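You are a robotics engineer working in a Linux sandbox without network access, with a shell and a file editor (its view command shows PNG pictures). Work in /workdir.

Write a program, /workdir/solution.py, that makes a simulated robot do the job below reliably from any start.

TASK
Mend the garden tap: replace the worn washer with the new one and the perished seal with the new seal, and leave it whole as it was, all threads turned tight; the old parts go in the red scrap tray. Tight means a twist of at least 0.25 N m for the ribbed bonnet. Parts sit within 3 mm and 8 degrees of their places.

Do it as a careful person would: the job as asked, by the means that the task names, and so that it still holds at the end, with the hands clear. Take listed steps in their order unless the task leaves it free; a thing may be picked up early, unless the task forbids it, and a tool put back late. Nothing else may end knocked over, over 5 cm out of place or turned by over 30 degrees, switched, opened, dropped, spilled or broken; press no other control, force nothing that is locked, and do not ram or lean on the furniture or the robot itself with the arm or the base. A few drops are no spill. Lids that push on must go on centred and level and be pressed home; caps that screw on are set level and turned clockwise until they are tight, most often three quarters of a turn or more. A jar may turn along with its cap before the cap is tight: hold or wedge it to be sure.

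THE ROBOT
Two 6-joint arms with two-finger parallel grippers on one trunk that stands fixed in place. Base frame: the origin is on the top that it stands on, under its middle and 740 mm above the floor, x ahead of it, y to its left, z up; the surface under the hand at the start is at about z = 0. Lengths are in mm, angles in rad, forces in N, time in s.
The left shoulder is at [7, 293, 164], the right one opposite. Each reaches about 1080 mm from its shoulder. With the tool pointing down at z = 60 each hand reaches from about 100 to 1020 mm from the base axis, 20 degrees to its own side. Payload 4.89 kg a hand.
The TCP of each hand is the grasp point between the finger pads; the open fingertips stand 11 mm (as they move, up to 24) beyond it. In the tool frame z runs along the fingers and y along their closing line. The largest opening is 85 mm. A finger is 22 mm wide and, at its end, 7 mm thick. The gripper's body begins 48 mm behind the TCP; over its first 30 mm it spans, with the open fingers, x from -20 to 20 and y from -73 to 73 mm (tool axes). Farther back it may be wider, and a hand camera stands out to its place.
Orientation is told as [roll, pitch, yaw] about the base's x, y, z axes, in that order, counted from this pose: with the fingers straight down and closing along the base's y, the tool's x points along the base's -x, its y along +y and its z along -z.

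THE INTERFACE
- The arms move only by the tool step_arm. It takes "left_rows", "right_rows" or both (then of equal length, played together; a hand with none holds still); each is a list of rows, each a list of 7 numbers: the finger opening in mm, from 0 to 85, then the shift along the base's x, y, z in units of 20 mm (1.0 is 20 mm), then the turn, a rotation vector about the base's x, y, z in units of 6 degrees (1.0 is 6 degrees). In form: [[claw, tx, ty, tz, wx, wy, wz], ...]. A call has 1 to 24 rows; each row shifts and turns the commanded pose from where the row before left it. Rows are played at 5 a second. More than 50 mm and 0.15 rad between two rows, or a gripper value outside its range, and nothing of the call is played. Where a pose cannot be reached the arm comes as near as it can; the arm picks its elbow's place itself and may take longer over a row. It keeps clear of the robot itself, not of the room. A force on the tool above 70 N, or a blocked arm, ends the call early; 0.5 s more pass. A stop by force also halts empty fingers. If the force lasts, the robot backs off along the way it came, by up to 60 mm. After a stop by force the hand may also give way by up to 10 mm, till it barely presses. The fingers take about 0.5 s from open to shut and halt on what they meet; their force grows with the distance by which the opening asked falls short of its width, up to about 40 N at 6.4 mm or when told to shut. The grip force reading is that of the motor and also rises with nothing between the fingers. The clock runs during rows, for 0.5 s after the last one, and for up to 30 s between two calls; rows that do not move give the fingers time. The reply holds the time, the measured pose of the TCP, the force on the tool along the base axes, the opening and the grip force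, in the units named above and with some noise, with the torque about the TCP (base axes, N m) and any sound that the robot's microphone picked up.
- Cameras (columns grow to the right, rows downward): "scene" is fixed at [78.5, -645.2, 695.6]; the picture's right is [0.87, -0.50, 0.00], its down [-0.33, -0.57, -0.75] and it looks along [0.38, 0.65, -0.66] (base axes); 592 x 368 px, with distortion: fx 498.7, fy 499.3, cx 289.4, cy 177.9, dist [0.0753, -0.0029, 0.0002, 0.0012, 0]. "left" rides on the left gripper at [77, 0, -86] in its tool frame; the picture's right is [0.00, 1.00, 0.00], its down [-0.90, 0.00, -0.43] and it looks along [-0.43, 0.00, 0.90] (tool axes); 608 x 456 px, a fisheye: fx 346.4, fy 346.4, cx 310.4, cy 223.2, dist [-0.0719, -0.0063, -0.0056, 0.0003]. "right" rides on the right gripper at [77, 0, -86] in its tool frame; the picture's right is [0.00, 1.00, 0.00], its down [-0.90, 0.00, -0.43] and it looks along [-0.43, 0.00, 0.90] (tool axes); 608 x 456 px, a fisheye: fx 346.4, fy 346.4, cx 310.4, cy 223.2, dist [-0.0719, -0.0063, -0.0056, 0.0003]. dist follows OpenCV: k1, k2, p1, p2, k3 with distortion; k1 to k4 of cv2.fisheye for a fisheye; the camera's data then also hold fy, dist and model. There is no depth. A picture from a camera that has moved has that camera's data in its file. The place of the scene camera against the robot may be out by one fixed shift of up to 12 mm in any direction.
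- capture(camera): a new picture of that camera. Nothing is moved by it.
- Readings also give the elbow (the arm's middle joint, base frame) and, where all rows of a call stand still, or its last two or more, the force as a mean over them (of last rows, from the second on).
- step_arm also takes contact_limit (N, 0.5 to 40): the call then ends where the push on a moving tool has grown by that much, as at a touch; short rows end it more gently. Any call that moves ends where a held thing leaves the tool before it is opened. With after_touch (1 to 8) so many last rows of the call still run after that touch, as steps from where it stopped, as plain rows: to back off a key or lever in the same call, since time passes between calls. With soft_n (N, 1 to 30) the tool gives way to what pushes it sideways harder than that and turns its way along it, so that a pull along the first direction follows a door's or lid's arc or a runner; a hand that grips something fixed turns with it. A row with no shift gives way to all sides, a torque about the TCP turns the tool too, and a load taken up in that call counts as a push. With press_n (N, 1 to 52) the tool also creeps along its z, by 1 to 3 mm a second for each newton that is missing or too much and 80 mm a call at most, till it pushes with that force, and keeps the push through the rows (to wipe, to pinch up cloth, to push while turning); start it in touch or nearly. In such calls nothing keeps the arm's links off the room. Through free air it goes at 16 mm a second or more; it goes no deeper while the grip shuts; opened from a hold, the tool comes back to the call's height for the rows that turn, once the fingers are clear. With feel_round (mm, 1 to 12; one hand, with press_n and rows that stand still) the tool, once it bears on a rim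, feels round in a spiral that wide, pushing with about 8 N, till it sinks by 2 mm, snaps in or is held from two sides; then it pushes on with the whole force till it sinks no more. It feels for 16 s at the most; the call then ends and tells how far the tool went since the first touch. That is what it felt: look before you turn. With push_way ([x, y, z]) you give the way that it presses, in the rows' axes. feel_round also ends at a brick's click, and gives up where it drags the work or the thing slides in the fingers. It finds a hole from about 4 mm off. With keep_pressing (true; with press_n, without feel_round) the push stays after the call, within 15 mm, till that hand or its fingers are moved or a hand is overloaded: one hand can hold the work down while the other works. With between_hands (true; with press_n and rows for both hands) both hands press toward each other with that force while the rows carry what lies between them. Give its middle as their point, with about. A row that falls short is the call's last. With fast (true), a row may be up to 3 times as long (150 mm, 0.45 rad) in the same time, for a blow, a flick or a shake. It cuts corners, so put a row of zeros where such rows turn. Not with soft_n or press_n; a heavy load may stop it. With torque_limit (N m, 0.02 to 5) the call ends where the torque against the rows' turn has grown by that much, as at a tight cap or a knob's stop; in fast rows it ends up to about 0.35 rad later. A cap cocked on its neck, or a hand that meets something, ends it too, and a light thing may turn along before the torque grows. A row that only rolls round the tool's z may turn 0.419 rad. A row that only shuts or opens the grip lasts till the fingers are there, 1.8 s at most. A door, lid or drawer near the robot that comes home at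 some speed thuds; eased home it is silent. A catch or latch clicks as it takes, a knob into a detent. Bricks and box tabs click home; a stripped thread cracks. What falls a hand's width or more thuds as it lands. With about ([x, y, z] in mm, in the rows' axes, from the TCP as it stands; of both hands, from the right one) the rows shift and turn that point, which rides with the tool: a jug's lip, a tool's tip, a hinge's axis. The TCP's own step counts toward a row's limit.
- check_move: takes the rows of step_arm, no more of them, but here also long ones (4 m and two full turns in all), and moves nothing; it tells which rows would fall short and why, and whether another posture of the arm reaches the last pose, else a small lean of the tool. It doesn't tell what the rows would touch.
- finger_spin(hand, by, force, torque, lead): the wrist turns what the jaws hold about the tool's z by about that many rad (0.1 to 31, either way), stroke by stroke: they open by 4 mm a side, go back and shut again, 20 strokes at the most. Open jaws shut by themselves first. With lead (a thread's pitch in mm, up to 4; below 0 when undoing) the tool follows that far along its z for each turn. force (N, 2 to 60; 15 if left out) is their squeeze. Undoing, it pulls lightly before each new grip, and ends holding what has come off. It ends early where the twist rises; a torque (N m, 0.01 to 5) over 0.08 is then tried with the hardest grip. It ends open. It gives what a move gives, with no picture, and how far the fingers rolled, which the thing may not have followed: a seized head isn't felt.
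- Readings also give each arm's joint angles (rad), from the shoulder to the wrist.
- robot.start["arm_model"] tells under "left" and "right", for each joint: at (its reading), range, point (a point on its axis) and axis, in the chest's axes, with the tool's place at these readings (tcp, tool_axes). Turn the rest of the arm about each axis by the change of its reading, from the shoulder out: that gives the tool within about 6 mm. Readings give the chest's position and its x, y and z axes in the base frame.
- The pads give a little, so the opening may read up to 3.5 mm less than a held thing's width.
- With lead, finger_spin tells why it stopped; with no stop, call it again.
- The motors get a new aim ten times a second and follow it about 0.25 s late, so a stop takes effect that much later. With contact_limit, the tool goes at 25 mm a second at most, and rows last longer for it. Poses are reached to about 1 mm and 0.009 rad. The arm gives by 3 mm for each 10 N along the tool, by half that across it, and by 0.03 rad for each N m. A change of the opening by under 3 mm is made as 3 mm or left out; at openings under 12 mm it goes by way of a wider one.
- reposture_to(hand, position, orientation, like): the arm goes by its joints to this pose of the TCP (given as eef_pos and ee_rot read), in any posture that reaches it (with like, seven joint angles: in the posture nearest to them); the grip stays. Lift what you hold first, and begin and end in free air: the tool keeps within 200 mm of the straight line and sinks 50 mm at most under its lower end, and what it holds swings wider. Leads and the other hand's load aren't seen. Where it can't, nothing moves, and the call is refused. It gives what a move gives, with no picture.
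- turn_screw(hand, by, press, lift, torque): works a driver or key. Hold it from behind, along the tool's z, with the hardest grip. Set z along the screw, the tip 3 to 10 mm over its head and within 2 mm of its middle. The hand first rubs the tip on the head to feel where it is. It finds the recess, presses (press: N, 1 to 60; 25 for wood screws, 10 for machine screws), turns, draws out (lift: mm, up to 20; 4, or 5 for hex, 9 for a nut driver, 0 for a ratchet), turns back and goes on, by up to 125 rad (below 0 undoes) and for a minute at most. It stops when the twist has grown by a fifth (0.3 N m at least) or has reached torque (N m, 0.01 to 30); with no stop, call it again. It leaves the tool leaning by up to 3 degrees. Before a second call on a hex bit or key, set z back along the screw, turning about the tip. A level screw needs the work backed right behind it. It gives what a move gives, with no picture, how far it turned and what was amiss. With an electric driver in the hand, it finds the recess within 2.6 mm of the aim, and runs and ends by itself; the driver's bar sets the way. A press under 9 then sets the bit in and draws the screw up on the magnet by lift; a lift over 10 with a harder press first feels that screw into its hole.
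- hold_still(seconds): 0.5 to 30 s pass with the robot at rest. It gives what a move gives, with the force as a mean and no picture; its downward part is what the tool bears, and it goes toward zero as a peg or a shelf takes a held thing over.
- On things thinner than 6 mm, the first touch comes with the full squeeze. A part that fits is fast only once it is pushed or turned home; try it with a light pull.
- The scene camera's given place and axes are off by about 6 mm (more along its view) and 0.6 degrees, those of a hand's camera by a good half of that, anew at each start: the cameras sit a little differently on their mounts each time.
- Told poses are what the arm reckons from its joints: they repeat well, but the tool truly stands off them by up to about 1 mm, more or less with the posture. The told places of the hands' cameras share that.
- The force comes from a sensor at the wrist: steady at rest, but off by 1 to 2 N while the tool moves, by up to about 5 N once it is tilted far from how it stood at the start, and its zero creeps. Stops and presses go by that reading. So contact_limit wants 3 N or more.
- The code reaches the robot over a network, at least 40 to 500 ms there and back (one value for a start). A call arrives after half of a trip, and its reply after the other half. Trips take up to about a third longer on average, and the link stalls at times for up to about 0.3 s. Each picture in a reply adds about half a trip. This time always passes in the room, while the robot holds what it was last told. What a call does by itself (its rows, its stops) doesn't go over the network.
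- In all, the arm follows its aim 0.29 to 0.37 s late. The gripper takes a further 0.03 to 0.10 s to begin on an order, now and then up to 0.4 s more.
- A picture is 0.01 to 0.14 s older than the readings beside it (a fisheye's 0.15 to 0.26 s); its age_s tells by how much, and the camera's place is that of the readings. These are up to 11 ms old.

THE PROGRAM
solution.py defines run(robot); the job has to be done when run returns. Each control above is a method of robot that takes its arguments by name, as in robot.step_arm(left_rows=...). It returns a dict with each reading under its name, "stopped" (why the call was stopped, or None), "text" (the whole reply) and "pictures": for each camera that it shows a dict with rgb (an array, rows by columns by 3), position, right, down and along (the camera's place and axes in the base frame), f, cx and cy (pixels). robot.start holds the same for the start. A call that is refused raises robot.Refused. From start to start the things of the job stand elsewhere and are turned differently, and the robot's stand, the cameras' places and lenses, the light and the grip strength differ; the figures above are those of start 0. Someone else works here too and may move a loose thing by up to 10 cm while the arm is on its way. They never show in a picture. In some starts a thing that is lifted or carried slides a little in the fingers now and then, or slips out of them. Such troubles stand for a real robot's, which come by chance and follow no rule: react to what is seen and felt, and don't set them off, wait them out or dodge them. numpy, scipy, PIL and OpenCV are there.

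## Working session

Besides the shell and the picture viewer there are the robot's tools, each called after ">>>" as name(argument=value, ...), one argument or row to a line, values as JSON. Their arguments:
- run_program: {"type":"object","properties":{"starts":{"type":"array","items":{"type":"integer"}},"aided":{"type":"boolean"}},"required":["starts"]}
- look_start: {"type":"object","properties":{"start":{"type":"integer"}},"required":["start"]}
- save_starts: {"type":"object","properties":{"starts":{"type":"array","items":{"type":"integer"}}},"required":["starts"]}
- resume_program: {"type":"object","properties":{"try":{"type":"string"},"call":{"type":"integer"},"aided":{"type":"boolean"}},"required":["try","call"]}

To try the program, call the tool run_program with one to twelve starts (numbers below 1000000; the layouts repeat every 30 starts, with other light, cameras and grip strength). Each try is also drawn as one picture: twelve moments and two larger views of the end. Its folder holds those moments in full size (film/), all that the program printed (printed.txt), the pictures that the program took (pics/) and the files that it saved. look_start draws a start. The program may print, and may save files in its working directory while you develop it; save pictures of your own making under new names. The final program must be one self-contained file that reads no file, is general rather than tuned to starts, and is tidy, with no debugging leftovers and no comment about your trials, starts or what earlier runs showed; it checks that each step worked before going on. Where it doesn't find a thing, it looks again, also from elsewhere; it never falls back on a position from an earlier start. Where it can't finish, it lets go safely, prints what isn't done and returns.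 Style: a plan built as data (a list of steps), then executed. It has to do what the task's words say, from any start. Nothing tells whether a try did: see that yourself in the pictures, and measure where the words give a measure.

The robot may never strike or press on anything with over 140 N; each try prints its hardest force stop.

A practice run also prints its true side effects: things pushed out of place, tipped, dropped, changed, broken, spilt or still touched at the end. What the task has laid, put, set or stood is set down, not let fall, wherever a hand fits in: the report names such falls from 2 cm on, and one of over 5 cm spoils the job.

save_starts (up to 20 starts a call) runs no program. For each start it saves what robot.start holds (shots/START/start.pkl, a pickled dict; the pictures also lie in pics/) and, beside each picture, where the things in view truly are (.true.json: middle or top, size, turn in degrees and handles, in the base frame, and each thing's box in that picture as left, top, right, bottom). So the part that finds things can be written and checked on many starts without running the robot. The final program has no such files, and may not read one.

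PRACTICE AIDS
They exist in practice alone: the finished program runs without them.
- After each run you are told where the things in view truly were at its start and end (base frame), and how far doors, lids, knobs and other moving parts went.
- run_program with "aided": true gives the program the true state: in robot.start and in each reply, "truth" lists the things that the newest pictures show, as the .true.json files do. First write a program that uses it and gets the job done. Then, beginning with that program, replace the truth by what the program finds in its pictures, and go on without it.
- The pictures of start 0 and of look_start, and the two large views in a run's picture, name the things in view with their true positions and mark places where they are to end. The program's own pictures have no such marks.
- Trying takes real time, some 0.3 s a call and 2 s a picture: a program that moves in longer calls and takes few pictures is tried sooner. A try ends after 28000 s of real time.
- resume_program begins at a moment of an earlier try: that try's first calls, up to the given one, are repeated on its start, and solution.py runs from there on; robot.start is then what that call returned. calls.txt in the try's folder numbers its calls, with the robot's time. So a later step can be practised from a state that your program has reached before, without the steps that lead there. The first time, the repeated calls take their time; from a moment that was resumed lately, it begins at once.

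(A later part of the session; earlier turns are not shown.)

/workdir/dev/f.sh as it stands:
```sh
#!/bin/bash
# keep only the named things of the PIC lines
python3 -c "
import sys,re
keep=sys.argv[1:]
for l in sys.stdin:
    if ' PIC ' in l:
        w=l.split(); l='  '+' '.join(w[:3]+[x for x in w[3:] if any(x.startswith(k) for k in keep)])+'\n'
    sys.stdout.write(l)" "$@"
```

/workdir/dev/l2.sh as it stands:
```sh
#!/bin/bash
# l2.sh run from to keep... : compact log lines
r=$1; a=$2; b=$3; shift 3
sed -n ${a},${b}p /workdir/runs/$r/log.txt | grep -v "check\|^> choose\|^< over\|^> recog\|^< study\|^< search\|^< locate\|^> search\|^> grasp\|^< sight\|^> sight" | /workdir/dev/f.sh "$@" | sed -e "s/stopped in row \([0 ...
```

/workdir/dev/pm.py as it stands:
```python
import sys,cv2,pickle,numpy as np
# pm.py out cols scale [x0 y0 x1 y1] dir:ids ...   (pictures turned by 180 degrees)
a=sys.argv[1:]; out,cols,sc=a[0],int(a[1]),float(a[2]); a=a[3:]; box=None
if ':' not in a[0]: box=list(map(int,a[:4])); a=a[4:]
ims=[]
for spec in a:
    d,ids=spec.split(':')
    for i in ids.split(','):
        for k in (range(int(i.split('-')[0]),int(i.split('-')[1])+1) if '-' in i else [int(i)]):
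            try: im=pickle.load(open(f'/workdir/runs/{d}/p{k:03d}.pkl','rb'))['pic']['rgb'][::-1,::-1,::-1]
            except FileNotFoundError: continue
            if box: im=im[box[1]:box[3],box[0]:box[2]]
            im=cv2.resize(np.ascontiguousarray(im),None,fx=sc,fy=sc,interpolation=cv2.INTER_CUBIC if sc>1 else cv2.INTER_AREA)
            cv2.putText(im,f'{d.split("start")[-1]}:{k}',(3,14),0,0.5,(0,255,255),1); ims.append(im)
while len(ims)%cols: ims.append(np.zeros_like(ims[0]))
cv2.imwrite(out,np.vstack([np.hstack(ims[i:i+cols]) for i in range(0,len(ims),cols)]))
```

>>> run_program(
  starts=[420,422,425,427,430,433,436,438,441,444,447,449],
  aided=true,
)

```text
start 420: the program ran to its end; ended at 1225 s after 734 calls; force stops 0; side effects: tap knob on the floor; picture: runs/077_start420/film.png
truly, at the start (base frame, mm): new washer middle [427.0, -39.0, 16.0], turned 81.0 degrees; new seal middle [307.0, -209.0, 21.0], turned -127.0 degrees; brass spindle middle [268.0, -50.0, 125.0], turned -90.0 degrees; ribbed bonnet middle [268.0, -50.0, 110.0], turned -90.0 degrees; blue handwheel middle [268.0, -50.0, 152.0], turned -90.0 degrees; perished seal middle [268.0, -50.0, 90.0], turned -90.0 degrees; tap scrap top [288.0, 200.0, 4.0], turned -90.0 degrees; lid middle [678.0, 430.0, 153.0], turned -90.0 degrees; garden tap leaflet middle [560.0, -97.0, 133.0], turned -92.0 degrees; penetrating oil can middle [678.0, 430.0, 81.0], turned -90.0 degrees; red scrap tray middle [288.0, 200.0, 11.0], turned -90.0 degrees; steel parts dish middle [648.0, -570.0, 21.0], turned -90.0 degrees
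truly, at the end (base frame, mm): new washer middle [268.0, -50.0, 104.0], turned 119.0 degrees; new seal middle [268.0, -50.0, 90.0], turned -11.0 degrees; brass spindle middle [268.0, -50.0, 125.0], turned 89.0 degrees; ribbed bonnet middle [268.0, -50.0, 110.0], turned 67.0 degrees; blue handwheel middle [-992.0, -2355.0, -719.0], turned -86.0 degrees; worn washer middle [287.0, 230.0, 20.0], turned 0.0 degrees; perished seal middle [287.0, 175.0, 6.0], turned 106.0 degrees; tap scrap top [288.0, 200.0, 4.0], turned -90.0 degrees; garden tap leaflet middle [560.0, -97.0, 133.0], turned -92.0 degrees; single bobbin block middle [302.0, -207.0, 11.0], turned -127.0 degrees; red scrap tray middle [288.0, 200.0, 11.0], turned -90.0 degrees
lift out the spindle: the spindle slipped out of the fingers
screw the bonnet on tight: the bonnet slipped out of the fingers
press the handwheel on: the handwheel slipped out of the fingers
press the handwheel on: the handwheel is not to be seen
press the handwheel on: the handwheel is not to be seen
press the handwheel on: the handwheel is not to be seen
press the handwheel on: the handwheel is not to be seen
press the handwheel on: the handwheel is not to be seen
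Not done: press the handwheel on; take the hand clear

start 422: the program ran to its end; ended at 899 s after 570 calls; force stops 0; side effects: none; picture: runs/077_start422/film.png
truly, at the start (base frame, mm): new washer middle [378.0, -117.0, 16.0], turned -77.0 degrees; new seal middle [284.0, -216.0, 21.0], turned -117.0 degrees; ribbed bonnet middle [268.0, -50.0, 110.0], turned -90.0 degrees; blue handwheel middle [268.0, -50.0, 152.0], turned -90.0 degrees; perished seal middle [268.0, -50.0, 90.0], turned -90.0 degrees; tap scrap top [288.0, 200.0, 4.0], turned -90.0 degrees; garden tap leaflet middle [527.0, -91.0, 133.0], turned -96.0 degrees; red scrap tray middle [288.0, 200.0, 11.0], turned -90.0 degrees; lid middle [678.0, 430.0, 153.0], turned -90.0 degrees
truly, at the end (base frame, mm): new washer middle [257.0, -84.0, 18.0], turned -98.0 degrees; new seal middle [271.0, -47.0, 101.0], turned 142.0 degrees; brass spindle middle [361.0, 56.0, 30.0], turned -3.0 degrees; ribbed bonnet middle [173.0, -4.0, 19.0], turned 79.0 degrees; blue handwheel middle [177.0, -99.0, 11.0], turned 0.0 degrees; worn washer middle [288.0, 227.0, 20.0], turned 1.0 degrees; perished seal middle [289.0, 174.0, 6.0], turned 120.0 degrees; tap scrap top [289.0, 199.0, 4.0], turned -90.0 degrees; single bobbin block middle [288.0, -214.0, 11.0], turned -117.0 degrees; garden tap leaflet middle [527.0, -91.0, 133.0], turned -96.0 degrees; red scrap tray middle [289.0, 199.0, 11.0], turned -90.0 degrees
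unscrew the bonnet: the bonnet slipped out of the fingers
lift out the spindle: the spindle slipped out of the fingers
put in the new washer: the new washer slipped out of the fingers
put in the new washer: the new washer is not to be seen
put in the new washer: the new washer is not to be seen
put in the new washer: the new washer is not to be seen
put in the new washer: the new washer is not to be seen
put in the new washer: the new washer is not to be seen
Not done: put in the new washer; lay the new seal on its seat; put the spindle back; screw the bonnet on tight; press the handwheel on; take the hand clear

start 425: the program ran to its end; ended at 725 s after 431 calls; force stops 0; side effects: none; picture: runs/077_start425/film.png
truly, at the start (base frame, mm): new washer middle [347.0, -120.0, 16.0], turned 162.0 degrees; new seal middle [209.0, -248.0, 21.0], turned -114.0 degrees; brass spindle middle [268.0, -100.0, 125.0], turned -90.0 degrees; ribbed bonnet middle [268.0, -100.0, 110.0], turned -90.0 degrees; blue handwheel middle [268.0, -100.0, 152.0], turned -90.0 degrees; perished seal middle [268.0, -100.0, 90.0], turned -90.0 degrees; tap scrap top [288.0, 150.0, 4.0], turned -90.0 degrees; steel parts dish middle [648.0, -620.0, 21.0], turned -90.0 degrees; garden tap leaflet middle [566.0, -129.0, 133.0], turned -106.0 degrees; red scrap tray middle [288.0, 150.0, 11.0], turned -90.0 degrees
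truly, at the end (base frame, mm): new washer middle [268.0, -99.0, 104.0], turned -58.0 degrees; new seal middle [268.0, -100.0, 90.0], turned 110.0 degrees; ribbed bonnet middle [268.0, -100.0, 110.0], turned -61.0 degrees; blue handwheel middle [268.0, -99.0, 152.0], turned -151.0 degrees; worn washer middle [286.0, 178.0, 20.0], turned -45.0 degrees; perished seal middle [288.0, 125.0, 6.0], turned 60.0 degrees; tap scrap top [286.0, 147.0, 4.0], turned -90.0 degrees; single bobbin block middle [211.0, -247.0, 11.0], turned -113.0 degrees; garden tap leaflet middle [566.0, -129.0, 133.0], turned -106.0 degrees; red scrap tray middle [286.0, 147.0, 11.0], turned -90.0 degrees
pull off the handwheel: the handwheel slipped out of the fingers
unscrew the bonnet: the bonnet slipped out of the fingers
put in the new washer: the new washer slipped out of the fingers
The tap is mended.

start 427: the program ran to its end; ended at 1221 s after 652 calls; force stops 0; side effects: tap scrap was pushed out of place; picture: runs/077_start427/film.png
truly, at the start (base frame, mm): new washer middle [237.0, -224.0, 16.0], turned 35.0 degrees; new seal middle [349.0, -84.0, 21.0], turned -97.0 degrees; ribbed bonnet middle [218.0, -50.0, 110.0], turned -90.0 degrees; blue handwheel middle [218.0, -50.0, 152.0], turned -90.0 degrees; perished seal middle [218.0, -50.0, 90.0], turned -90.0 degrees; tap scrap top [238.0, 200.0, 4.0], turned -90.0 degrees; garden tap leaflet middle [534.0, 54.0, 133.0], turned -95.0 degrees; single bobbin block middle [349.0, -84.0, 11.0], turned -97.0 degrees; lid middle [628.0, 430.0, 153.0], turned -90.0 degrees
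truly, at the end (base frame, mm): new washer middle [218.0, -50.0, 104.0], turned -163.0 degrees; new seal middle [218.0, -50.0, 90.0], turned 29.0 degrees; ribbed bonnet middle [218.0, -50.0, 110.0], turned -60.0 degrees; blue handwheel middle [218.0, -51.0, 152.0], turned 125.0 degrees; worn washer middle [291.0, 123.0, 20.0], turned 22.0 degrees; perished seal middle [299.0, 150.0, 6.0], turned -132.0 degrees; tap scrap top [342.0, 156.0, 4.0], turned 2.0 degrees; single bobbin block middle [344.0, -81.0, 11.0], turned -97.0 degrees; red scrap tray middle [342.0, 156.0, 11.0], turned 2.0 degrees; garden tap leaflet middle [534.0, 54.0, 133.0], turned -95.0 degrees
pull off the handwheel: the handwheel slipped out of the fingers
put in the new washer: the new washer slipped out of the fingers
put the spindle back: the spindle slipped out of the fingers
put the spindle back: no bare spot was found
The tap is mended.

start 430: the program ran to its end; ended at 352 s after 268 calls; force stops 0; side effects: tap knob on the floor; picture: runs/077_start430/film.png
truly, at the start (base frame, mm): new washer middle [179.0, -56.0, 16.0], turned 91.0 degrees; new seal middle [282.0, -223.0, 21.0], turned -98.0 degrees; brass spindle middle [268.0, -50.0, 125.0], turned -90.0 degrees; ribbed bonnet middle [268.0, -50.0, 110.0], turned -90.0 degrees; blue handwheel middle [268.0, -50.0, 152.0], turned -90.0 degrees; perished seal middle [268.0, -50.0, 90.0], turned -90.0 degrees; tap scrap top [288.0, 200.0, 4.0], turned -90.0 degrees; garden tap leaflet middle [524.0, -55.0, 133.0], turned -86.0 degrees; steel parts dish middle [648.0, -570.0, 21.0], turned -90.0 degrees
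truly, at the end (base frame, mm): new washer middle [166.0, -89.0, 8.0], turned -173.0 degrees; new seal middle [282.0, -223.0, 21.0], turned -98.0 degrees; brass spindle middle [268.0, -50.0, 125.0], turned -90.0 degrees; ribbed bonnet middle [268.0, -50.0, 110.0], turned -90.0 degrees; blue handwheel middle [-591.0, -476.0, -719.0], turned -148.0 degrees; perished seal middle [268.0, -50.0, 90.0], turned -90.0 degrees; tap scrap top [288.0, 200.0, 4.0], turned -90.0 degrees; garden tap leaflet middle [524.0, -55.0, 133.0], turned -86.0 degrees; single bobbin block middle [282.0, -223.0, 11.0], turned -98.0 degrees; red scrap tray middle [288.0, 200.0, 11.0], turned -90.0 degrees
pull off the handwheel: the handwheel slipped out of the fingers
pull off the handwheel: the handwheel is not to be seen
pull off the handwheel: the handwheel is not to be seen
pull off the handwheel: the handwheel is not to be seen
pull off the handwheel: the handwheel is not to be seen
pull off the handwheel: the handwheel is not to be seen
Not done: pull off the handwheel; unscrew the bonnet; lift out the spindle; take out the worn washer and ease the new seal up on its bobbin; put the worn washer in the scrap tray; put the perished seal in the scrap tray; hang the new seal on the neck; put in the new washer; lay the new seal on its seat; put the spindle back; screw the bonnet on tight; press the handwheel on; take the hand clear

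start 433: the program ran to its end; ended at 706 s after 523 calls; force stops 0; side effects: none; picture: runs/077_start433/film.png
truly, at the start (base frame, mm): new washer middle [353.0, -29.0, 16.0], turned 37.0 degrees; new seal middle [248.0, -195.0, 21.0], turned -92.0 degrees; brass spindle middle [268.0, -50.0, 125.0], turned -90.0 degrees; ribbed bonnet middle [268.0, -50.0, 110.0], turned -90.0 degrees; blue handwheel middle [268.0, -50.0, 152.0], turned -90.0 degrees; perished seal middle [268.0, -50.0, 90.0], turned -90.0 degrees; tap scrap top [288.0, 200.0, 4.0], turned -90.0 degrees; garden tap leaflet middle [504.0, -183.0, 133.0], turned -93.0 degrees; lid middle [678.0, 430.0, 153.0], turned -90.0 degrees; penetrating oil can middle [678.0, 430.0, 81.0], turned -90.0 degrees; steel parts dish middle [648.0, -570.0, 21.0], turned -90.0 degrees
truly, at the end (base frame, mm): new washer middle [353.0, -29.0, 16.0], turned 38.0 degrees; new seal middle [248.0, -195.0, 21.0], turned -92.0 degrees; brass spindle middle [175.0, 72.0, 30.0], turned 61.0 degrees; ribbed bonnet middle [177.0, -100.0, 19.0], turned 129.0 degrees; blue handwheel middle [172.0, -14.0, 11.0], turned -31.0 degrees; worn washer middle [414.0, -130.0, 8.0], turned -5.0 degrees; perished seal middle [267.0, -50.0, 90.0], turned -90.0 degrees; tap scrap top [288.0, 200.0, 4.0], turned -90.0 degrees; garden tap leaflet middle [517.0, -186.0, 133.0], turned -95.0 degrees; single bobbin block middle [248.0, -195.0, 11.0], turned -92.0 degrees; red scrap tray middle [288.0, 200.0, 11.0], turned -90.0 degrees
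pull off the handwheel: the handwheel slipped out of the fingers
lift out the spindle: the spindle slipped out of the fingers
take out the worn washer and ease the new seal up on its bobbin: the worn washer is not to be seen
take out the worn washer and ease the new seal up on its bobbin: the worn washer is not to be seen
take out the worn washer and ease the new seal up on its bobbin: the worn washer is not to be seen
take out the worn washer and ease the new seal up on its bobbin: the worn washer is not to be seen
take out the worn washer and ease the new seal up on its bobbin: the worn washer is not to be seen
take out the worn washer and ease the new seal up on its bobbin: the worn washer is not to be seen
Not done: take out the worn washer and ease the new seal up on its bobbin; put the worn washer in the scrap tray; put the perished seal in the scrap tray; hang the new seal on the neck; put in the new washer; lay the new seal on its seat; put the spindle back; screw the bonnet on tight; press the handwheel on; take the hand clear

start 436: the program ran to its end; ended at 1493 s after 1000 calls; force stops 0; side effects: none; picture: runs/077_start436/film.png
truly, at the start (base frame, mm): new washer middle [284.0, -44.0, 16.0], turned 87.0 degrees; new seal middle [240.0, -174.0, 21.0], turned -127.0 degrees; brass spindle middle [168.0, -50.0, 125.0], turned -90.0 degrees; ribbed bonnet middle [168.0, -50.0, 110.0], turned -90.0 degrees; blue handwheel middle [168.0, -50.0, 152.0], turned -90.0 degrees; perished seal middle [168.0, -50.0, 90.0], turned -90.0 degrees; tap scrap top [188.0, 200.0, 4.0], turned -90.0 degrees; garden tap leaflet middle [503.0, -80.0, 133.0], turned -83.0 degrees; steel parts dish middle [548.0, -570.0, 21.0], turned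 -90.0 degrees; lid middle [578.0, 430.0, 153.0], turned -90.0 degrees
truly, at the end (base frame, mm): new washer middle [284.0, -44.0, 16.0], turned 87.0 degrees; new seal middle [244.0, -175.0, 22.0], turned -128.0 degrees; brass spindle middle [292.0, 120.0, 30.0], turned 0.0 degrees; ribbed bonnet middle [331.0, -115.0, 19.0], turned 118.0 degrees; blue handwheel middle [263.0, 40.0, 11.0], turned -30.0 degrees; worn washer middle [189.0, 230.0, 20.0], turned -75.0 degrees; perished seal middle [183.0, -42.0, 88.0], turned -65.0 degrees; tap scrap top [188.0, 200.0, 4.0], turned -90.0 degrees; single bobbin block middle [240.0, -174.0, 11.0], turned -127.0 degrees; garden tap leaflet middle [503.0, -80.0, 133.0], turned -83.0 degrees; red scrap tray middle [188.0, 200.0, 11.0], turned -90.0 degrees
lift out the spindle: the spindle slipped out of the fingers
put the worn washer in the scrap tray: the arm did not get there
put the perished seal in the scrap tray: the arm did not get there
put the perished seal in the scrap tray: the old seal slipped out of the fingers
put the perished seal in the scrap tray: the old seal is not to be seen
put the perished seal in the scrap tray: the old seal is not to be seen
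put the perished seal in the scrap tray: the old seal is not to be seen
CUT: too many calls

start 438: the program ran to its end; ended at 756 s after 430 calls; force stops 0; side effects: none; picture: runs/077_start438/film.png
truly, at the start (base frame, mm): new washer middle [108.0, -96.0, 16.0], turned -71.0 degrees; new seal middle [357.0, -189.0, 21.0], turned -102.0 degrees; ribbed bonnet middle [268.0, 0.0, 110.0], turned -90.0 degrees; blue handwheel middle [268.0, 0.0, 152.0], turned -90.0 degrees; perished seal middle [268.0, 0.0, 90.0], turned -90.0 degrees; tap scrap top [288.0, 250.0, 4.0], turned -90.0 degrees; garden tap leaflet middle [544.0, 98.0, 133.0], turned -88.0 degrees; lid middle [678.0, 480.0, 153.0], turned -90.0 degrees; single bobbin block middle [357.0, -189.0, 11.0], turned -102.0 degrees; penetrating oil can middle [678.0, 480.0, 81.0], turned -90.0 degrees
truly, at the end (base frame, mm): new washer middle [268.0, 0.0, 104.0], turned 20.0 degrees; new seal middle [268.0, 0.0, 90.0], turned -168.0 degrees; ribbed bonnet middle [268.0, 0.0, 110.0], turned 128.0 degrees; blue handwheel middle [268.0, 0.0, 152.0], turned -25.0 degrees; worn washer middle [292.0, 274.0, 20.0], turned 0.0 degrees; perished seal middle [289.0, 224.0, 6.0], turned 121.0 degrees; tap scrap top [291.0, 246.0, 4.0], turned -90.0 degrees; single bobbin block middle [357.0, -189.0, 11.0], turned -102.0 degrees; garden tap leaflet middle [544.0, 98.0, 133.0], turned -88.0 degrees; red scrap tray middle [291.0, 246.0, 11.0], turned -90.0 degrees
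unscrew the bonnet: the bonnet slipped out of the fingers
put the spindle back: the spindle slipped out of the fingers
press the handwheel on: the handwheel slipped out of the fingers
The tap is mended.

start 441: the program ran to its end; ended at 923 s after 602 calls; force stops 0; side effects: none; picture: runs/077_start441/film.png
truly, at the start (base frame, mm): new washer middle [247.0, -236.0, 16.0], turned -34.0 degrees; new seal middle [262.0, -102.0, 21.0], turned -108.0 degrees; brass spindle middle [218.0, 50.0, 125.0], turned -90.0 degrees; ribbed bonnet middle [218.0, 50.0, 110.0], turned -90.0 degrees; blue handwheel middle [218.0, 50.0, 152.0], turned -90.0 degrees; perished seal middle [218.0, 50.0, 90.0], turned -90.0 degrees; tap scrap top [238.0, 300.0, 4.0], turned -90.0 degrees; lid middle [628.0, 530.0, 153.0], turned -90.0 degrees; penetrating oil can middle [628.0, 530.0, 81.0], turned -90.0 degrees; garden tap leaflet middle [487.0, 31.0, 133.0], turned -97.0 degrees; red scrap tray middle [238.0, 300.0, 11.0], turned -90.0 degrees
truly, at the end (base frame, mm): 
put in the new washer: the new washer slipped out of the fingers
put the spindle back: the spindle slipped out of the fingers
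screw the bonnet on tight: the bonnet slipped out of the fingers
screw the bonnet on tight: operands could not be broadcast together with shapes (1,0) (127,3) 
screw the bonnet on tight: operands could not be broadcast together with shapes (1,0) (127,3) 
screw the bonnet on tight: operands could not be broadcast together with shapes (1,0) (127,3) 
screw the bonnet on tight: operands could not be broadcast together with shapes (1,0) (127,3) 
screw the bonnet on tight: operands could not be broadcast together with shapes (1,0) (127,3) 
Not done: screw the bonnet on tight; press the handwheel on; take the hand clear

start 444: the program ran to its end; ended at 1000 s after 599 calls; force stops 0; side effects: none; picture: runs/077_start444/film.png
truly, at the start (base frame, mm): new washer middle [216.0, -247.0, 16.0], turned -41.0 degrees; new seal middle [285.0, -242.0, 21.0], turned -94.0 degrees; brass spindle middle [218.0, -100.0, 125.0], turned -90.0 degrees; ribbed bonnet middle [218.0, -100.0, 110.0], turned -90.0 degrees; blue handwheel middle [218.0, -100.0, 152.0], turned -90.0 degrees; perished seal middle [218.0, -100.0, 90.0], turned -90.0 degrees; tap scrap top [238.0, 150.0, 4.0], turned -90.0 degrees; garden tap leaflet middle [493.0, 18.0, 133.0], turned -98.0 degrees; steel parts dish middle [598.0, -620.0, 21.0], turned -90.0 degrees
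truly, at the end (base frame, mm): new washer middle [218.0, -100.0, 104.0], turned -101.0 degrees; new seal middle [217.0, -99.0, 90.0], turned 34.0 degrees; ribbed bonnet middle [218.0, -100.0, 110.0], turned 158.0 degrees; blue handwheel middle [218.0, -100.0, 152.0], turned 22.0 degrees; worn washer middle [241.0, 178.0, 20.0], turned 1.0 degrees; perished seal middle [240.0, 125.0, 6.0], turned 106.0 degrees; tap scrap top [239.0, 147.0, 4.0], turned -90.0 degrees; single bobbin block middle [283.0, -241.0, 11.0], turned -94.0 degrees; garden tap leaflet middle [493.0, 18.0, 133.0], turned -98.0 degrees; red scrap tray middle [239.0, 147.0, 11.0], turned -90.0 degrees
put the spindle back: the spindle slipped out of the fingers
screw the bonnet on tight: the bonnet slipped out of the fingers
press the handwheel on: the handwheel slipped out of the fingers
press the handwheel on: the handwheel slipped out of the fingers
The tap is mended.

start 447: the program ran to its end; ended at 788 s after 529 calls; force stops 0; side effects: none; picture: runs/077_start447/film.png
truly, at the start (base frame, mm): new washer middle [356.0, -76.0, 16.0], turned -112.0 degrees; new seal middle [309.0, -214.0, 21.0], turned -123.0 degrees; ribbed bonnet middle [268.0, -50.0, 110.0], turned -90.0 degrees; blue handwheel middle [268.0, -50.0, 152.0], turned -90.0 degrees; perished seal middle [268.0, -50.0, 90.0], turned -90.0 degrees; tap scrap top [288.0, 200.0, 4.0], turned -90.0 degrees; garden tap leaflet middle [574.0, 1.0, 133.0], turned -85.0 degrees
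truly, at the end (base frame, mm): new washer middle [268.0, -50.0, 104.0], turned 65.0 degrees; new seal middle [268.0, -51.0, 90.0], turned 149.0 degrees; ribbed bonnet middle [268.0, -50.0, 110.0], turned -53.0 degrees; blue handwheel middle [268.0, -50.0, 152.0], turned -89.0 degrees; worn washer middle [289.0, 229.0, 20.0], turned 0.0 degrees; perished seal middle [288.0, 174.0, 6.0], turned 120.0 degrees; tap scrap top [289.0, 199.0, 4.0], turned -90.0 degrees; single bobbin block middle [313.0, -215.0, 11.0], turned -123.0 degrees; garden tap leaflet middle [574.0, 1.0, 133.0], turned -85.0 degrees; red scrap tray middle [289.0, 199.0, 11.0], turned -90.0 degrees
unscrew the bonnet: the bonnet slipped out of the fingers
put in the new washer: the new washer slipped out of the fingers
press the handwheel on: the handwheel slipped out of the fingers
The tap is mended.

start 449: the program ran to its end; ended at 319 s after 280 calls; force stops 0; side effects: tap knob on the floor; picture: runs/077_start449/film.png
truly, at the start (base frame, mm): new washer middle [397.0, -203.0, 16.0], turned 33.0 degrees; new seal middle [237.0, -329.0, 21.0], turned -128.0 degrees; brass spindle middle [218.0, -150.0, 125.0], turned -90.0 degrees; ribbed bonnet middle [218.0, -150.0, 110.0], turned -90.0 degrees; blue handwheel middle [218.0, -150.0, 152.0], turned -90.0 degrees; perished seal middle [218.0, -150.0, 90.0], turned -90.0 degrees; tap scrap top [311.0, -141.0, 4.0], turned 85.0 degrees; garden tap leaflet middle [578.0, -84.0, 133.0], turned -82.0 degrees; steel parts dish middle [598.0, -670.0, 21.0], turned -90.0 degrees
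truly, at the end (base frame, mm): 
pull off the handwheel: the handwheel slipped out of the fingers
pull off the handwheel: the handwheel is not to be seen
pull off the handwheel: the handwheel is not to be seen
pull off the handwheel: the handwheel is not to be seen
pull off the handwheel: the handwheel is not to be seen
pull off the handwheel: the handwheel is not to be seen
Not done: pull off the handwheel; unscrew the bonnet; lift out the spindle; take out the worn washer and ease the new seal up on its bobbin; put the worn washer in the scrap tray; put the perished seal in the scrap tray; hang the new seal on the neck; put in the new washer; lay the new seal on its seat; put the spindle back; screw the bonnet on tight; press the handwheel on; take the hand clear
```

```bash
cd /workdir; cp final_v4.py solution.py
```

```text
(no output)
```

```bash
cd /workdir; grep -n "^DROP\|<! [a-z_]* Trouble('the arm\|^STATE" runs/077_start436/log.txt | head -20 | cut -c1-120; n=$(grep -n "the arm did not get there" runs/077_start436/log.txt | head -1 | cut -d: -f1); dev/l2.sh 077_start436 $((n-14)) $((n+8)) worwash perseal | cut -c1-260; grep -n "fall short\|out of reach\|blocked" runs/077_start436/log.txt | grep -v check | head -3 | cut -c1-420
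```

```text
5:STATE after stow_left_arm call 3
32:STATE after survey call 27
59:STATE after take_off call 41
118:STATE after unscrew_bonnet call 86
131:DROP spindle [169.1, -50.1, 182.2]
164:STATE after take_off call 107
225:STATE after raise_new_seal call 139
273:<! put_in_tray Trouble('the arm did not get there') 
274:<! scrap_worn_washer Trouble('the arm did not get there') 
277:<! recover Trouble('the arm did not get there') 
280:<! let_go Trouble('the arm did not get there') 
282:STATE after scrap_worn_washer call 170
287:<! press_seal Trouble('the arm did not get there') 
288:<! raise_old_seal Trouble('the arm did not get there') 
289:<! scrap_old_seal Trouble('the arm did not get there') 
  #158 step14 t236 [189.9,230.2,178.1] [0.002,0.002,-1.311] F [0.3,-0.5,0.3] Tz -0.01 w 7.5  
  #159 PIC 18 worwash[189,230,149] perseal[168,-50,90]
  #160 step1 t238 [189.9,230.1,179.1] [0.004,0.004,-1.311] F [0.3,-0.9,-0.2] Tz -0.02 w 7.5  
  #162 step11 t240 [190.0,200.2,329.7] [0.0,-0.002,-0.005] F [0.0,-1.2,-0.1] Tz -0.02 w 7.5  
  #163 PIC 19 worwash[189,200,299] perseal[168,-50,90]
> set_down [[190.12,230.39,48.8,-1.31,0.0,0.0],'tray'] 
  #164 step13 t244 [190.3,230.6,71.2] [0.0,0.004,-1.306] F [0.2,-0.8,0.0] Tz -0.01 w 7.5  
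  #165 step12 t246 [190.0,230.1,50.9] [0.0,0.004,-1.306] F [0.7,-0.2,0.9] Tz -0.01 w 7.5 {cl: 3.0} ['TOUCH 7l']
> release ['tray'] 
  #166 step2 t247 [190.0,230.1,50.9] [0.0,0.004,-1.306] F [0.5,-0.4,0.8] Tz -0.01 w 23.7  
  #167 step2 t248 [190.1,230.3,71.3] [0.0,0.004,-1.306] F [0.8,-0.7,-0.1] Tz 0.0 w 23.7  
  #168 step3 t249 [190.0,230.1,78.4] [0.0,0.004,-1.306] F [0.3,-1.1,-0.2] Tz -0.01 w 23.7  ['right hand out of reach,approached as far as the arm can:
<! put_in_tray Trouble('the arm did not get there') 
<! scrap_worn_washer Trouble('the arm did not get there') 
> recover [] 
  #169 step2 t250 [189.9,230.0,79.5] [0.0,0.004,-1.306] F [0.0,-0.8,-0.2] Tz 0.0 w 23.7  ['right hand out of reach,approached as far as the arm can: r
<! recover Trouble('the arm did not get there') 
> let_go [] 
  #170 step2 t251 [189.9,230.0,79.5] [0.0,0.004,-1.306] F [0.2,-0.9,-0.2] Tz 0.0 w 23.7  ['right hand out of reach,approached as far as the arm can: r
<! let_go Trouble('the arm did not get there') 
> scrap_worn_washer [] 
272:  #168 step3 t249 [190.0, 230.1, 78.4] [0.0, 0.004, -1.306] F [0.3, -1.1, -0.2] Tz -0.01 w 23.7  ['right hand out of reach, approached as far as the arm can: row 1 (row 1: the arm would meet the other arm; sho']
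276:  #169 step2 t250 [189.9, 230.0, 79.5] [0.0, 0.004, -1.306] F [0.0, -0.8, -0.2] Tz 0.0 w 23.7  ['right hand out of reach, approached as far as the arm can: row 1 (row 1: the arm would meet the other arm; sho']
279:  #170 step2 t251 [189.9, 230.0, 79.5] [0.0, 0.004, -1.306] F [0.2, -0.9, -0.2] Tz 0.0 w 23.7  ['right hand out of reach, approached as far as the arm can: row 1 (row 1: the arm would meet the other arm; sho']
```

```bash
cd /workdir; grep -n "^DROP\|^STATE\|^> winkle\|^> turn_up\|^> pick_up\|AT .* \(bench\|tray\)" runs/077_start433/log.txt | head -40 | cut -c1-130; grep -n "PIC" runs/077_start433/log.txt | grep -o "PIC [0-9]*\|worwash[^ ]*" | paste -sd' ' | sed 's/PIC /\n/g' | grep worw | awk '$2!=p{print; p=$2}' | head
```

```text
5:STATE after stow_left_arm call 3
32:STATE after survey call 27
51:DROP handwheel [167.8, -16.3, 203.5]
72:   AT handwheel bench [171.92 -14.42  11.25] tilt 180 way -180 [sc 1.00 al 1.00 seen 1.00 ov 0.92]
74:STATE after take_off call 46
131:STATE after unscrew_bonnet call 89
149:DROP spindle [244.7, -19.1, 202.4]
201:   AT spindle bench [366.05 -51.08   8.67] tilt 95 way -108 [sc 0.98 al 0.90 seen 1.00 ov 0.81]
204:> turn_up ['spindle'] 
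244:   AT spindle bench [176.74  73.02  30.25] tilt 0 way 0 [sc 0.97 al 1.00 seen 1.00 ov 0.89]
247:> pick_up ['spindle'] {'just_seen': True}
256:   AT spindle bench [176.84  72.9   30.25] tilt 0 way 0 [sc 0.98 al 1.00 seen 1.00 ov 0.90]
275:STATE after take_off call 164
317:   AT worn washer bench [ 400.97 -151.33    7.34] tilt 102 way 91 [sc 0.93 al 1.00 seen 0.97 ov 0.82]
320:> turn_up ['worn washer'] 
343:   AT worn washer bench [ 400.16 -150.98    7.34] tilt 102 way 92 [sc 0.85 al 1.00 seen 0.97 ov 0.74]
346:> turn_up ['worn washer'] 
372:   AT worn washer bench [ 400.22 -150.83    7.34] tilt 102 way 92 [sc 0.87 al 1.00 seen 0.96 ov 0.76]
374:> winkle_out ['worn washer'] 
621:   AT worn washer bench [ 403.01 -143.05    7.34] tilt 102 way 86 [sc 0.87 al 1.00 seen 0.97 ov 0.79]
623:> winkle_out ['worn washer'] 
15 worwash[400,-155,8]/103 
35 worwash[403,-146,8]/103 
79 worwash[414,-130,8]/103 
```

```bash
cd /workdir; dev/l2.sh 077_start433 276 392 worwash | grep -v "w 70\.\|w 69\." | cut -c1-170; python dev/pm.py v/a.png 3 0.7 077_start433:15-17,79-81
```

```text
> raise_new_seal [] 
> fetch ['worn washer'] 
  #165 step2 t261 [175.3,72.4,169.7] [0.002,0.002,-0.002] F [-0.4,-0.2,0.0] Tz 0.02 w 32.3  
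  #166 step14 t264 [267.4,-50.5,153.1] [-0.002,0.0,-1.569] F [-0.4,-0.6,0.4] Tz 0.03 w 24.4  
  #167 step2 t265 [267.4,-49.5,153.3] [-0.002,0.0,-1.569] F [-0.4,-0.5,0.2] Tz 0.03 w 24.4  
  #168 step2 t266 [268.5,-49.7,153.4] [-0.002,0.0,-1.569] F [-0.4,-0.5,0.2] Tz 0.04 w 24.4  
  #169 step6 t268 [268.7,-49.7,132.5] [-0.002,0.0,-1.569] F [-0.3,-0.5,0.5] Tz 0.04 w 24.4 {cl: 5.0} 
  #170 step2 t269 [268.7,-49.7,132.5] [-0.002,0.0,-1.569] F [-0.2,-0.3,0.5] Tz 0.04 w 0.0  
  #171 step2 t270 [268.7,-49.7,132.5] [-0.002,0.0,-1.569] F [-0.3,-0.6,0.6] Tz 0.04 w 23.9  
< grasp False
< grasp_in_tap False
> locate ['worn washer'] 
> study ['worn washer',[267.93,-49.65,88.0]] 
  #172 step1 t271 [268.6,-49.6,169.8] [0.0,0.002,-1.569] F [-0.1,-0.6,0.1] Tz -0.01 w 23.9  
  #175 PIC 28 worwash[400,-155,8]/103
  #178 PIC 29
  #181 PIC 30 worwash[400,-155,8]/103
   AT worn washer lost [267.93 -49.65 104.5 ] tilt 0 way 0 [sc 0.98 al 1.00 seen 1.00 ov 0.90]
  #183 step16 t281 [267.8,-49.3,329.5] [0.004,0.003,0.0] F [-0.4,-0.5,-0.1] Tz 0.0 w 85.3  
  #184 PIC 31 worwash[400,-155,8]/103
> study ['worn washer',[399.36,-151.94,0.0]] 
  #187 PIC 32 worwash[400,-155,8]/103
< recognise ('FIT',[401.31,-167.47,10.77],[-0.02,0.98,-0.21],101.99,0.93,1.0,0.97)
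   AT worn washer bench [ 400.97 -151.33    7.34] tilt 102 way 91 [sc 0.93 al 1.00 seen 0.97 ov 0.82]
> turn_up ['worn washer'] 
< choose [400.72,-138.99,27.88,-1.55,-0.35,-0.01]
  #190 step13 t288 [400.4,-138.7,155.2] [-0.004,-0.347,-1.55] F [-0.6,-1.1,0.0] Tz 0.07 w 23.9  
  #191 step24 t294 [400.7,-138.6,80.3] [-0.004,-0.347,-1.548] F [-0.6,-0.6,0.5] Tz 0.05 w 23.9 {cl: 3.0} 
  #192 step24 t300 [399.9,-138.7,44.9] [-0.004,-0.347,-1.548] F [-0.6,-0.9,0.3] Tz 0.07 w 23.9 {cl: 3.0} ['TOUCH 24']
  #193 step1 t300 [400.2,-138.4,47.0] [-0.004,-0.347,-1.548] F [-0.6,-0.8,0.4] Tz 0.06 w 23.9  
  #194 step2 t302 [400.2,-138.4,47.1] [-0.004,-0.347,-1.548] F [-0.3,-0.6,0.3] Tz 0.04 w 0.0  
  #195 step2 t303 [400.2,-138.4,47.1] [-0.004,-0.347,-1.548] F [-0.3,-0.6,0.4] Tz 0.04 w 23.9  
< grasp False
> locate ['worn washer'] 
> study ['worn washer',[401.31,-167.47,10.77]] 
  #196 step3 t304 [399.9,-138.6,156.2] [-0.002,-0.345,-1.548] F [-0.3,-0.7,-0.1] Tz 0.03 w 23.9  
  #199 PIC 33 worwash[400,-155,8]/103
< recognise ('FIT',[400.7,-167.11,10.77],[-0.03,0.98,-0.21],101.99,0.85,1.0,0.97)
   AT worn washer bench [ 400.16 -150.98    7.34] tilt 102 way 92 [sc 0.85 al 1.00 seen 0.97 ov 0.74]
> turn_up ['worn washer'] 
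< choose [399.76,-138.64,27.88,-1.54,-0.35,-0.01]
  #202 step13 t312 [400.5,-139.1,156.3] [-0.002,-0.354,-1.538] F [-0.2,-0.7,0.2] Tz 0.05 w 23.7  
  #203 step2 t313 [399.6,-138.1,156.3] [-0.002,-0.354,-1.536] F [-0.6,-1.1,0.2] Tz 0.07 w 23.7  
  #204 step2 t314 [399.3,-139.0,156.3] [-0.002,-0.353,-1.536] F [-0.5,-0.8,0.1] Tz 0.05 w 23.7  
  #205 step24 t320 [400.2,-138.9,80.6] [-0.003,-0.354,-1.536] F [-0.4,-0.9,0.4] Tz 0.05 w 23.7 {cl: 3.0} 
  #206 step24 t325 [399.4,-138.7,44.2] [-0.002,-0.354,-1.536] F [-0.6,-1.0,0.7] Tz 0.06 w 23.7 {cl: 3.0} 
  #207 step11 t326 [399.1,-138.4,43.7] [-0.002,-0.352,-1.536] F [-0.8,-0.5,0.6] Tz 0.08 w 23.7 {cl: 3.0} ['TOUCH 3l']
  #208 step1 t327 [399.6,-138.5,45.7] [-0.002,-0.352,-1.536] F [-0.5,-0.8,0.2] Tz 0.06 w 23.7  
  #209 step2 t329 [399.6,-138.5,45.7] [-0.002,-0.354,-1.536] F [-0.2,-0.7,0.3] Tz 0.04 w 0.0  
  #210 step2 t330 [399.6,-138.5,45.7] [-0.002,-0.354,-1.536] F [-0.3,-0.6,0.3] Tz 0.03 w 23.9  
< grasp False
> locate ['worn washer'] 
> study ['worn washer',[400.7,-167.11,10.77]] 
  #211 step3 t331 [399.3,-138.6,156.9] [0.004,-0.349,-1.536] F [-0.9,-0.5,0.1] Tz 0.07 w 23.9  
  #214 PIC 34 worwash[400,-155,8]/103
< recognise ('FIT',[400.72,-166.97,10.77],[-0.03,0.98,-0.21],101.99,0.87,1.0,0.96)
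   AT worn washer bench [ 400.22 -150.83    7.34] tilt 102 way 92 [sc 0.87 al 1.00 seen 0.96 ov 0.76]
> winkle_out ['worn washer'] 
< choose [385.17,-151.3,25.97,3.17,0.02,-0.7]
  #217 step24 t342 [360.1,-153.5,155.7] [0.0,0.7,-3.11] F [1.1,-0.5,-1.6] Tz 0.06 w 33.2  
  #218 step1 t342 [360.2,-152.5,156.7] [-0.002,0.7,-3.112] F [1.2,-0.5,-1.3] Tz 0.04 w 33.2  
  #219 step2 t343 [359.3,-152.1,155.5] [-0.002,0.7,-3.113] F [1.1,-0.6,-1.2] Tz 0.05 w 33.2  
  #220 step24 t349 [358.8,-152.2,58.6] [-0.002,0.7,-3.112] F [1.0,-0.6,-0.9] Tz 0.07 w 33.2 {cl: 3.0} 
  #221 step2 t350 [358.9,-152.0,55.4] [-0.004,0.7,-3.113] F [1.0,-0.5,-1.3] Tz 0.07 w 33.2 {cl: 3.0} 
  #222 step14 t352 [378.4,-151.8,32.6] [-0.002,0.7,-3.112] F [1.0,-0.5,-1.6] Tz 0.05 w 33.2 {cl: 3.0} ['TOUCH 9l']
  #223 step1 t353 [378.4,-151.9,33.9] [-0.002,0.7,-3.112] F [1.1,-0.6,-1.8] Tz 0.05 w 33.2  
  #224 step2 t354 [378.5,-151.9,34.9] [-0.002,0.7,-3.112] F [1.2,-0.4,-1.7] Tz 0.04 w 0.0  
  #225 step1 t355 [378.4,-151.9,35.0] [-0.002,0.7,-3.112] F [1.0,-0.5,-1.6] Tz 0.04 w 0.0 {cl: 3.0} 
  #226 step2 t356 [378.4,-151.9,34.9] [-0.002,0.7,-3.112] F [0.9,-0.4,-1.9] Tz 0.04 w 32.8  
  #227 step8 t359 [353.0,-152.1,65.0] [-0.002,0.7,-3.113] F [1.5,-0.4,-1.7] Tz 0.04 w 32.8 {cl: 10.0} 
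> study ['worn washer',[400.72,-166.97,10.77]] 
  #228 step3 t360 [352.3,-152.7,156.5] [-0.004,0.7,-3.112] F [1.2,-0.3,-1.6] Tz 0.03 w 32.8  
```

View /workdir/v/a.png

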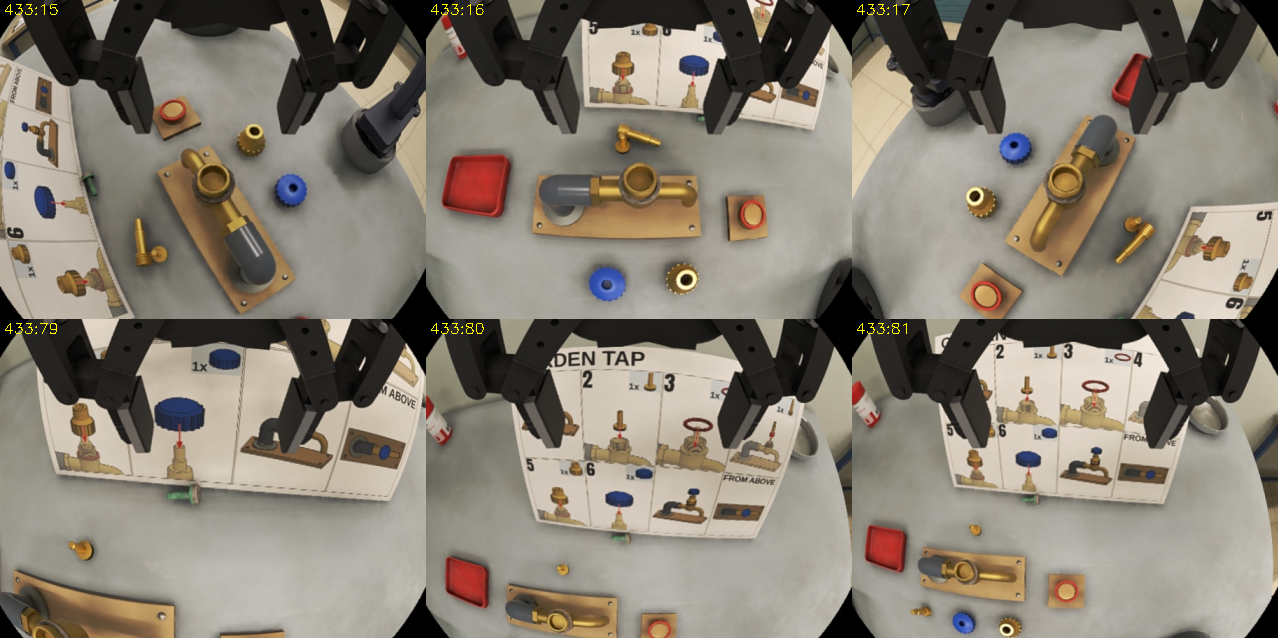

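```bash
cd /workdir; dev/l2.sh 077_start436 281 345 perseal | cut -c1-175; echo; echo "other-arm limits hit while moving, per run:"; grep -c "step.*meet the other arm" runs/0[6-7]*/log.txt | grep -v ":0"; echo "in checks:"; grep -c "check.*meet the other arm" runs/06[6-9]*/log.txt runs/07*/log.txt | grep -v ":0" | sed 's/runs\///; s/\/log.txt//' | paste -sd' '; sed -n 1,5p runs/077_start436/log.txt | cut -c1-200
```

```text
> scrap_worn_washer [] 
STATE after scrap_worn_washer call 170
> scrap_old_seal [] 
> raise_old_seal [] 
> press_seal [-1.57] 
  #171 step11 t253 [189.9,230.0,79.4] [0.0,0.004,-1.306] F [0.5,-0.9,-0.1] Tz -0.01 w 30.9  ['right hand out of reach,approached as far as the arm can
<! press_seal Trouble('the arm did not get there') 
<! raise_old_seal Trouble('the arm did not get there') 
<! scrap_old_seal Trouble('the arm did not get there') 
> recover [] 
  #172 step2 t254 [189.8,230.5,156.5] [0.0,0.004,-1.306] F [0.5,-0.3,0.5] Tz -0.04 w 30.9  
> scrap_old_seal [] 
> raise_old_seal [] 
> press_seal [-1.57] 
  #173 step9 t256 [169.0,-49.7,130.6] [0.002,-0.003,-1.576] F [0.1,0.2,-0.2] Tz -0.02 w 30.9  
  #174 step15 t260 [169.0,-49.6,115.3] [0.002,-0.003,-1.576] F [0.0,-0.6,1.1] Tz -0.02 w 30.9 {cl: 8.0} ['TOUCH 15']
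< press_seal 115.3
  #175 step2 t261 [169.1,-50.1,119.5] [-0.007,-0.002,-1.567] F [0.2,-0.7,-0.7] Tz 0.01 w 45.6  
  #176 step2 t262 [168.9,-50.6,110.2] [-0.007,-0.002,-1.567] F [0.6,-1.2,0.6] Tz 0.0 w 45.6  
  #177 step2 t263 [169.2,-49.8,110.5] [0.002,-0.004,-1.567] F [0.4,-1.1,0.1] Tz 0.0 w 45.6  
  #178 step3 t265 [169.1,-49.8,110.5] [0.002,-0.004,-1.567] F [0.2,-1.1,0.1] Tz 0.0 w 36.9  
  #179 step4 t266 [168.8,-49.2,120.3] [0.002,-0.004,-1.567] F [0.2,-0.3,-0.2] Tz -0.02 w 36.9  
  #180 step6 t268 [169.4,-36.2,119.0] [0.002,-0.443,-1.567] F [0.1,-1.4,-0.2] Tz 0.04 w 36.9  
  #181 step2 t269 [169.4,-36.1,118.9] [-0.001,-0.445,-1.566] F [-0.4,-2.4,5.9] Tz 0.04 w 36.9  
  #182 step2 t271 [169.4,-36.1,118.8] [-0.002,-0.447,-1.565] F [0.1,-1.3,-0.1] Tz 0.05 w 44.1  
  #183 step1 t272 [169.2,-36.9,146.8] [0.0,-0.436,-1.567] F [1.0,-1.4,-0.6] Tz -0.01 w 44.1  
> pinch_old_seal [] 
  #184 step16 t276 [170.4,-61.7,139.8] [0.003,0.441,0.002] F [-0.2,-1.2,2.3] Tz -0.05 w 44.1  
  #185 step9 t278 [170.5,-61.4,126.4] [0.003,0.44,0.0] F [-0.6,-1.3,2.2] Tz -0.04 w 44.1 {cl: 3.0} ['TOUCH 8l']
  #186 step2 t279 [171.5,-61.8,129.5] [0.003,0.44,0.0] F [-0.9,-1.5,0.9] Tz -0.07 w 44.1  
  #187 step2 t281 [171.5,-61.7,129.5] [0.003,0.44,0.0] F [-0.7,-0.9,1.1] Tz -0.02 w 3.6  
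< grasp True
  #188 step3 t282 [171.3,-61.0,135.2] [0.004,0.441,0.0] F [-0.7,-2.4,0.5] Tz -0.13 w 3.6  
  #189 step3 t283 [172.0,-59.6,155.1] [0.004,0.44,0.0] F [-0.6,-1.2,0.6] Tz -0.08 w 0.0  ['stopped in row 3 (right hand): the held thing left the tool
  #190 step2 t284 [172.1,-59.5,154.9] [0.004,0.44,0.0] F [-0.5,-1.3,0.7] Tz -0.08 w 0.0  
  #191 step2 t286 [172.1,-59.5,154.9] [0.004,0.44,0.0] F [-0.3,-1.0,0.7] Tz -0.06 w 18.0  
<! pinch_old_seal Trouble('the old seal slipped out of the fingers') 
<! scrap_old_seal Trouble('the old seal slipped out of the fingers') 
> recover [] 
  #192 step1 t286 [172.0,-59.8,156.1] [0.004,0.44,0.0] F [-0.5,-1.5,0.9] Tz -0.07 w 18.0  
> scrap_old_seal [] 
> on_neck ['old seal'] 
  #193 step5 t288 [168.8,-49.7,165.0] [0.002,-0.002,0.002] F [0.1,-0.3,0.4] Tz -0.03 w 45.9  
  #194 PIC 20 perseal[171,-39,95]/57
  #195 step6 t290 [169.0,-49.5,165.1] [-0.001,0.0,-1.576] F [0.2,-0.9,0.1] Tz 0.0 w 45.9  
  #196 PIC 21 perseal[171,-39,95]/57
> winkle_out ['old seal'] 
< choose [171.77,-38.71,114.18,1.32,0.0,0.0]
  #198 step22 t300 [171.0,-39.1,156.5] [-0.004,0.004,1.32] F [-0.5,-0.8,0.1] Tz -0.02 w 51.9  
  #199 step2 t302 [172.1,-39.4,156.5] [-0.004,0.004,1.318] F [-0.3,-0.6,-0.4] Tz -0.02 w 51.9  
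  #200 step2 t303 [171.5,-38.1,156.4] [-0.004,0.004,1.318] F [-0.3,-0.6,0.0] Tz 0.0 w 51.9  
  #201 step3 t304 [171.4,-38.1,154.2] [-0.002,0.004,1.318] F [-0.5,-0.9,0.6] Tz 0.0 w 51.9 {cl: 3.0} 
  #202 step14 t308 [171.1,-38.0,113.9] [-0.002,-0.003,1.318] F [-0.3,-0.2,-0.1] Tz 0.01 w 51.9 {cl: 3.0} 
  #203 step2 t310 [171.1,-38.0,114.0] [-0.002,-0.003,1.318] F [-0.2,0.1,0.4] Tz 0.0 w 38.1  
  #204 step8 t311 [171.7,-38.2,140.3] [-0.002,-0.005,1.318] F [0.0,-0.7,0.7] Tz -0.02 w 30.9 {cl: 10.0} ['stopped in row 6 (right hand): the held thin
  #205 step6 t313 [172.3,-38.2,128.3] [-0.004,-0.003,1.32] F [0.4,-0.2,0.7] Tz -0.01 w 30.9 {cl: 3.0} ['TOUCH 5l']
  #206 step2 t314 [172.3,-38.2,128.3] [-0.002,-0.003,1.32] F [0.0,-0.2,0.7] Tz -0.01 w 51.9  
  #207 step6 t316 [171.3,-39.1,154.1] [0.005,0.003,1.32] F [-0.3,0.0,-0.3] Tz -0.02 w 51.9 {cl: 10.0} 
< on_neck False
   AT old seal lost [171.77 -38.71  96.8 ] tilt 55 way 75 [sc 0.56 al 0.90 seen 0.55 ov 0.43]
> locate ['old seal'] 

other-arm limits hit while moving, per run:
runs/077_start436/log.txt:4
in checks:
066_start309:12 069_start334:3 069_start336:3 069_start337:7 069_start346:11 069_start351:8 072_start393:4 072_start399:18 072_start401:4 075_start390:4 077_start420:17 077_start427:12 077_start430:11 077_start436:33 077_start438:1 077_start441:13 077_start444:7 077_start449:15
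> stow_left_arm [] 
  #1 step2 t1 [457.1, 126.7, 480.4] [-0.002, 0.0, 0.0] F [0.3, 0.0, -0.8] Tz -0.01 w 85.2  
  #2 step5 t3 [499.9, 300.2, 600.1] [-0.004, 0.0, 0.0] F [0.1, -0.2, -0.1] Tz -0.01 w 85.2  
  #3 step10 t6 [530.2, 289.3, 780.2] [0.01, -1.398, -0.007] F [-0.7, -1.1, -3.5] Tz 0.33 w 85.2  
STATE after stow_left_arm call 3
```

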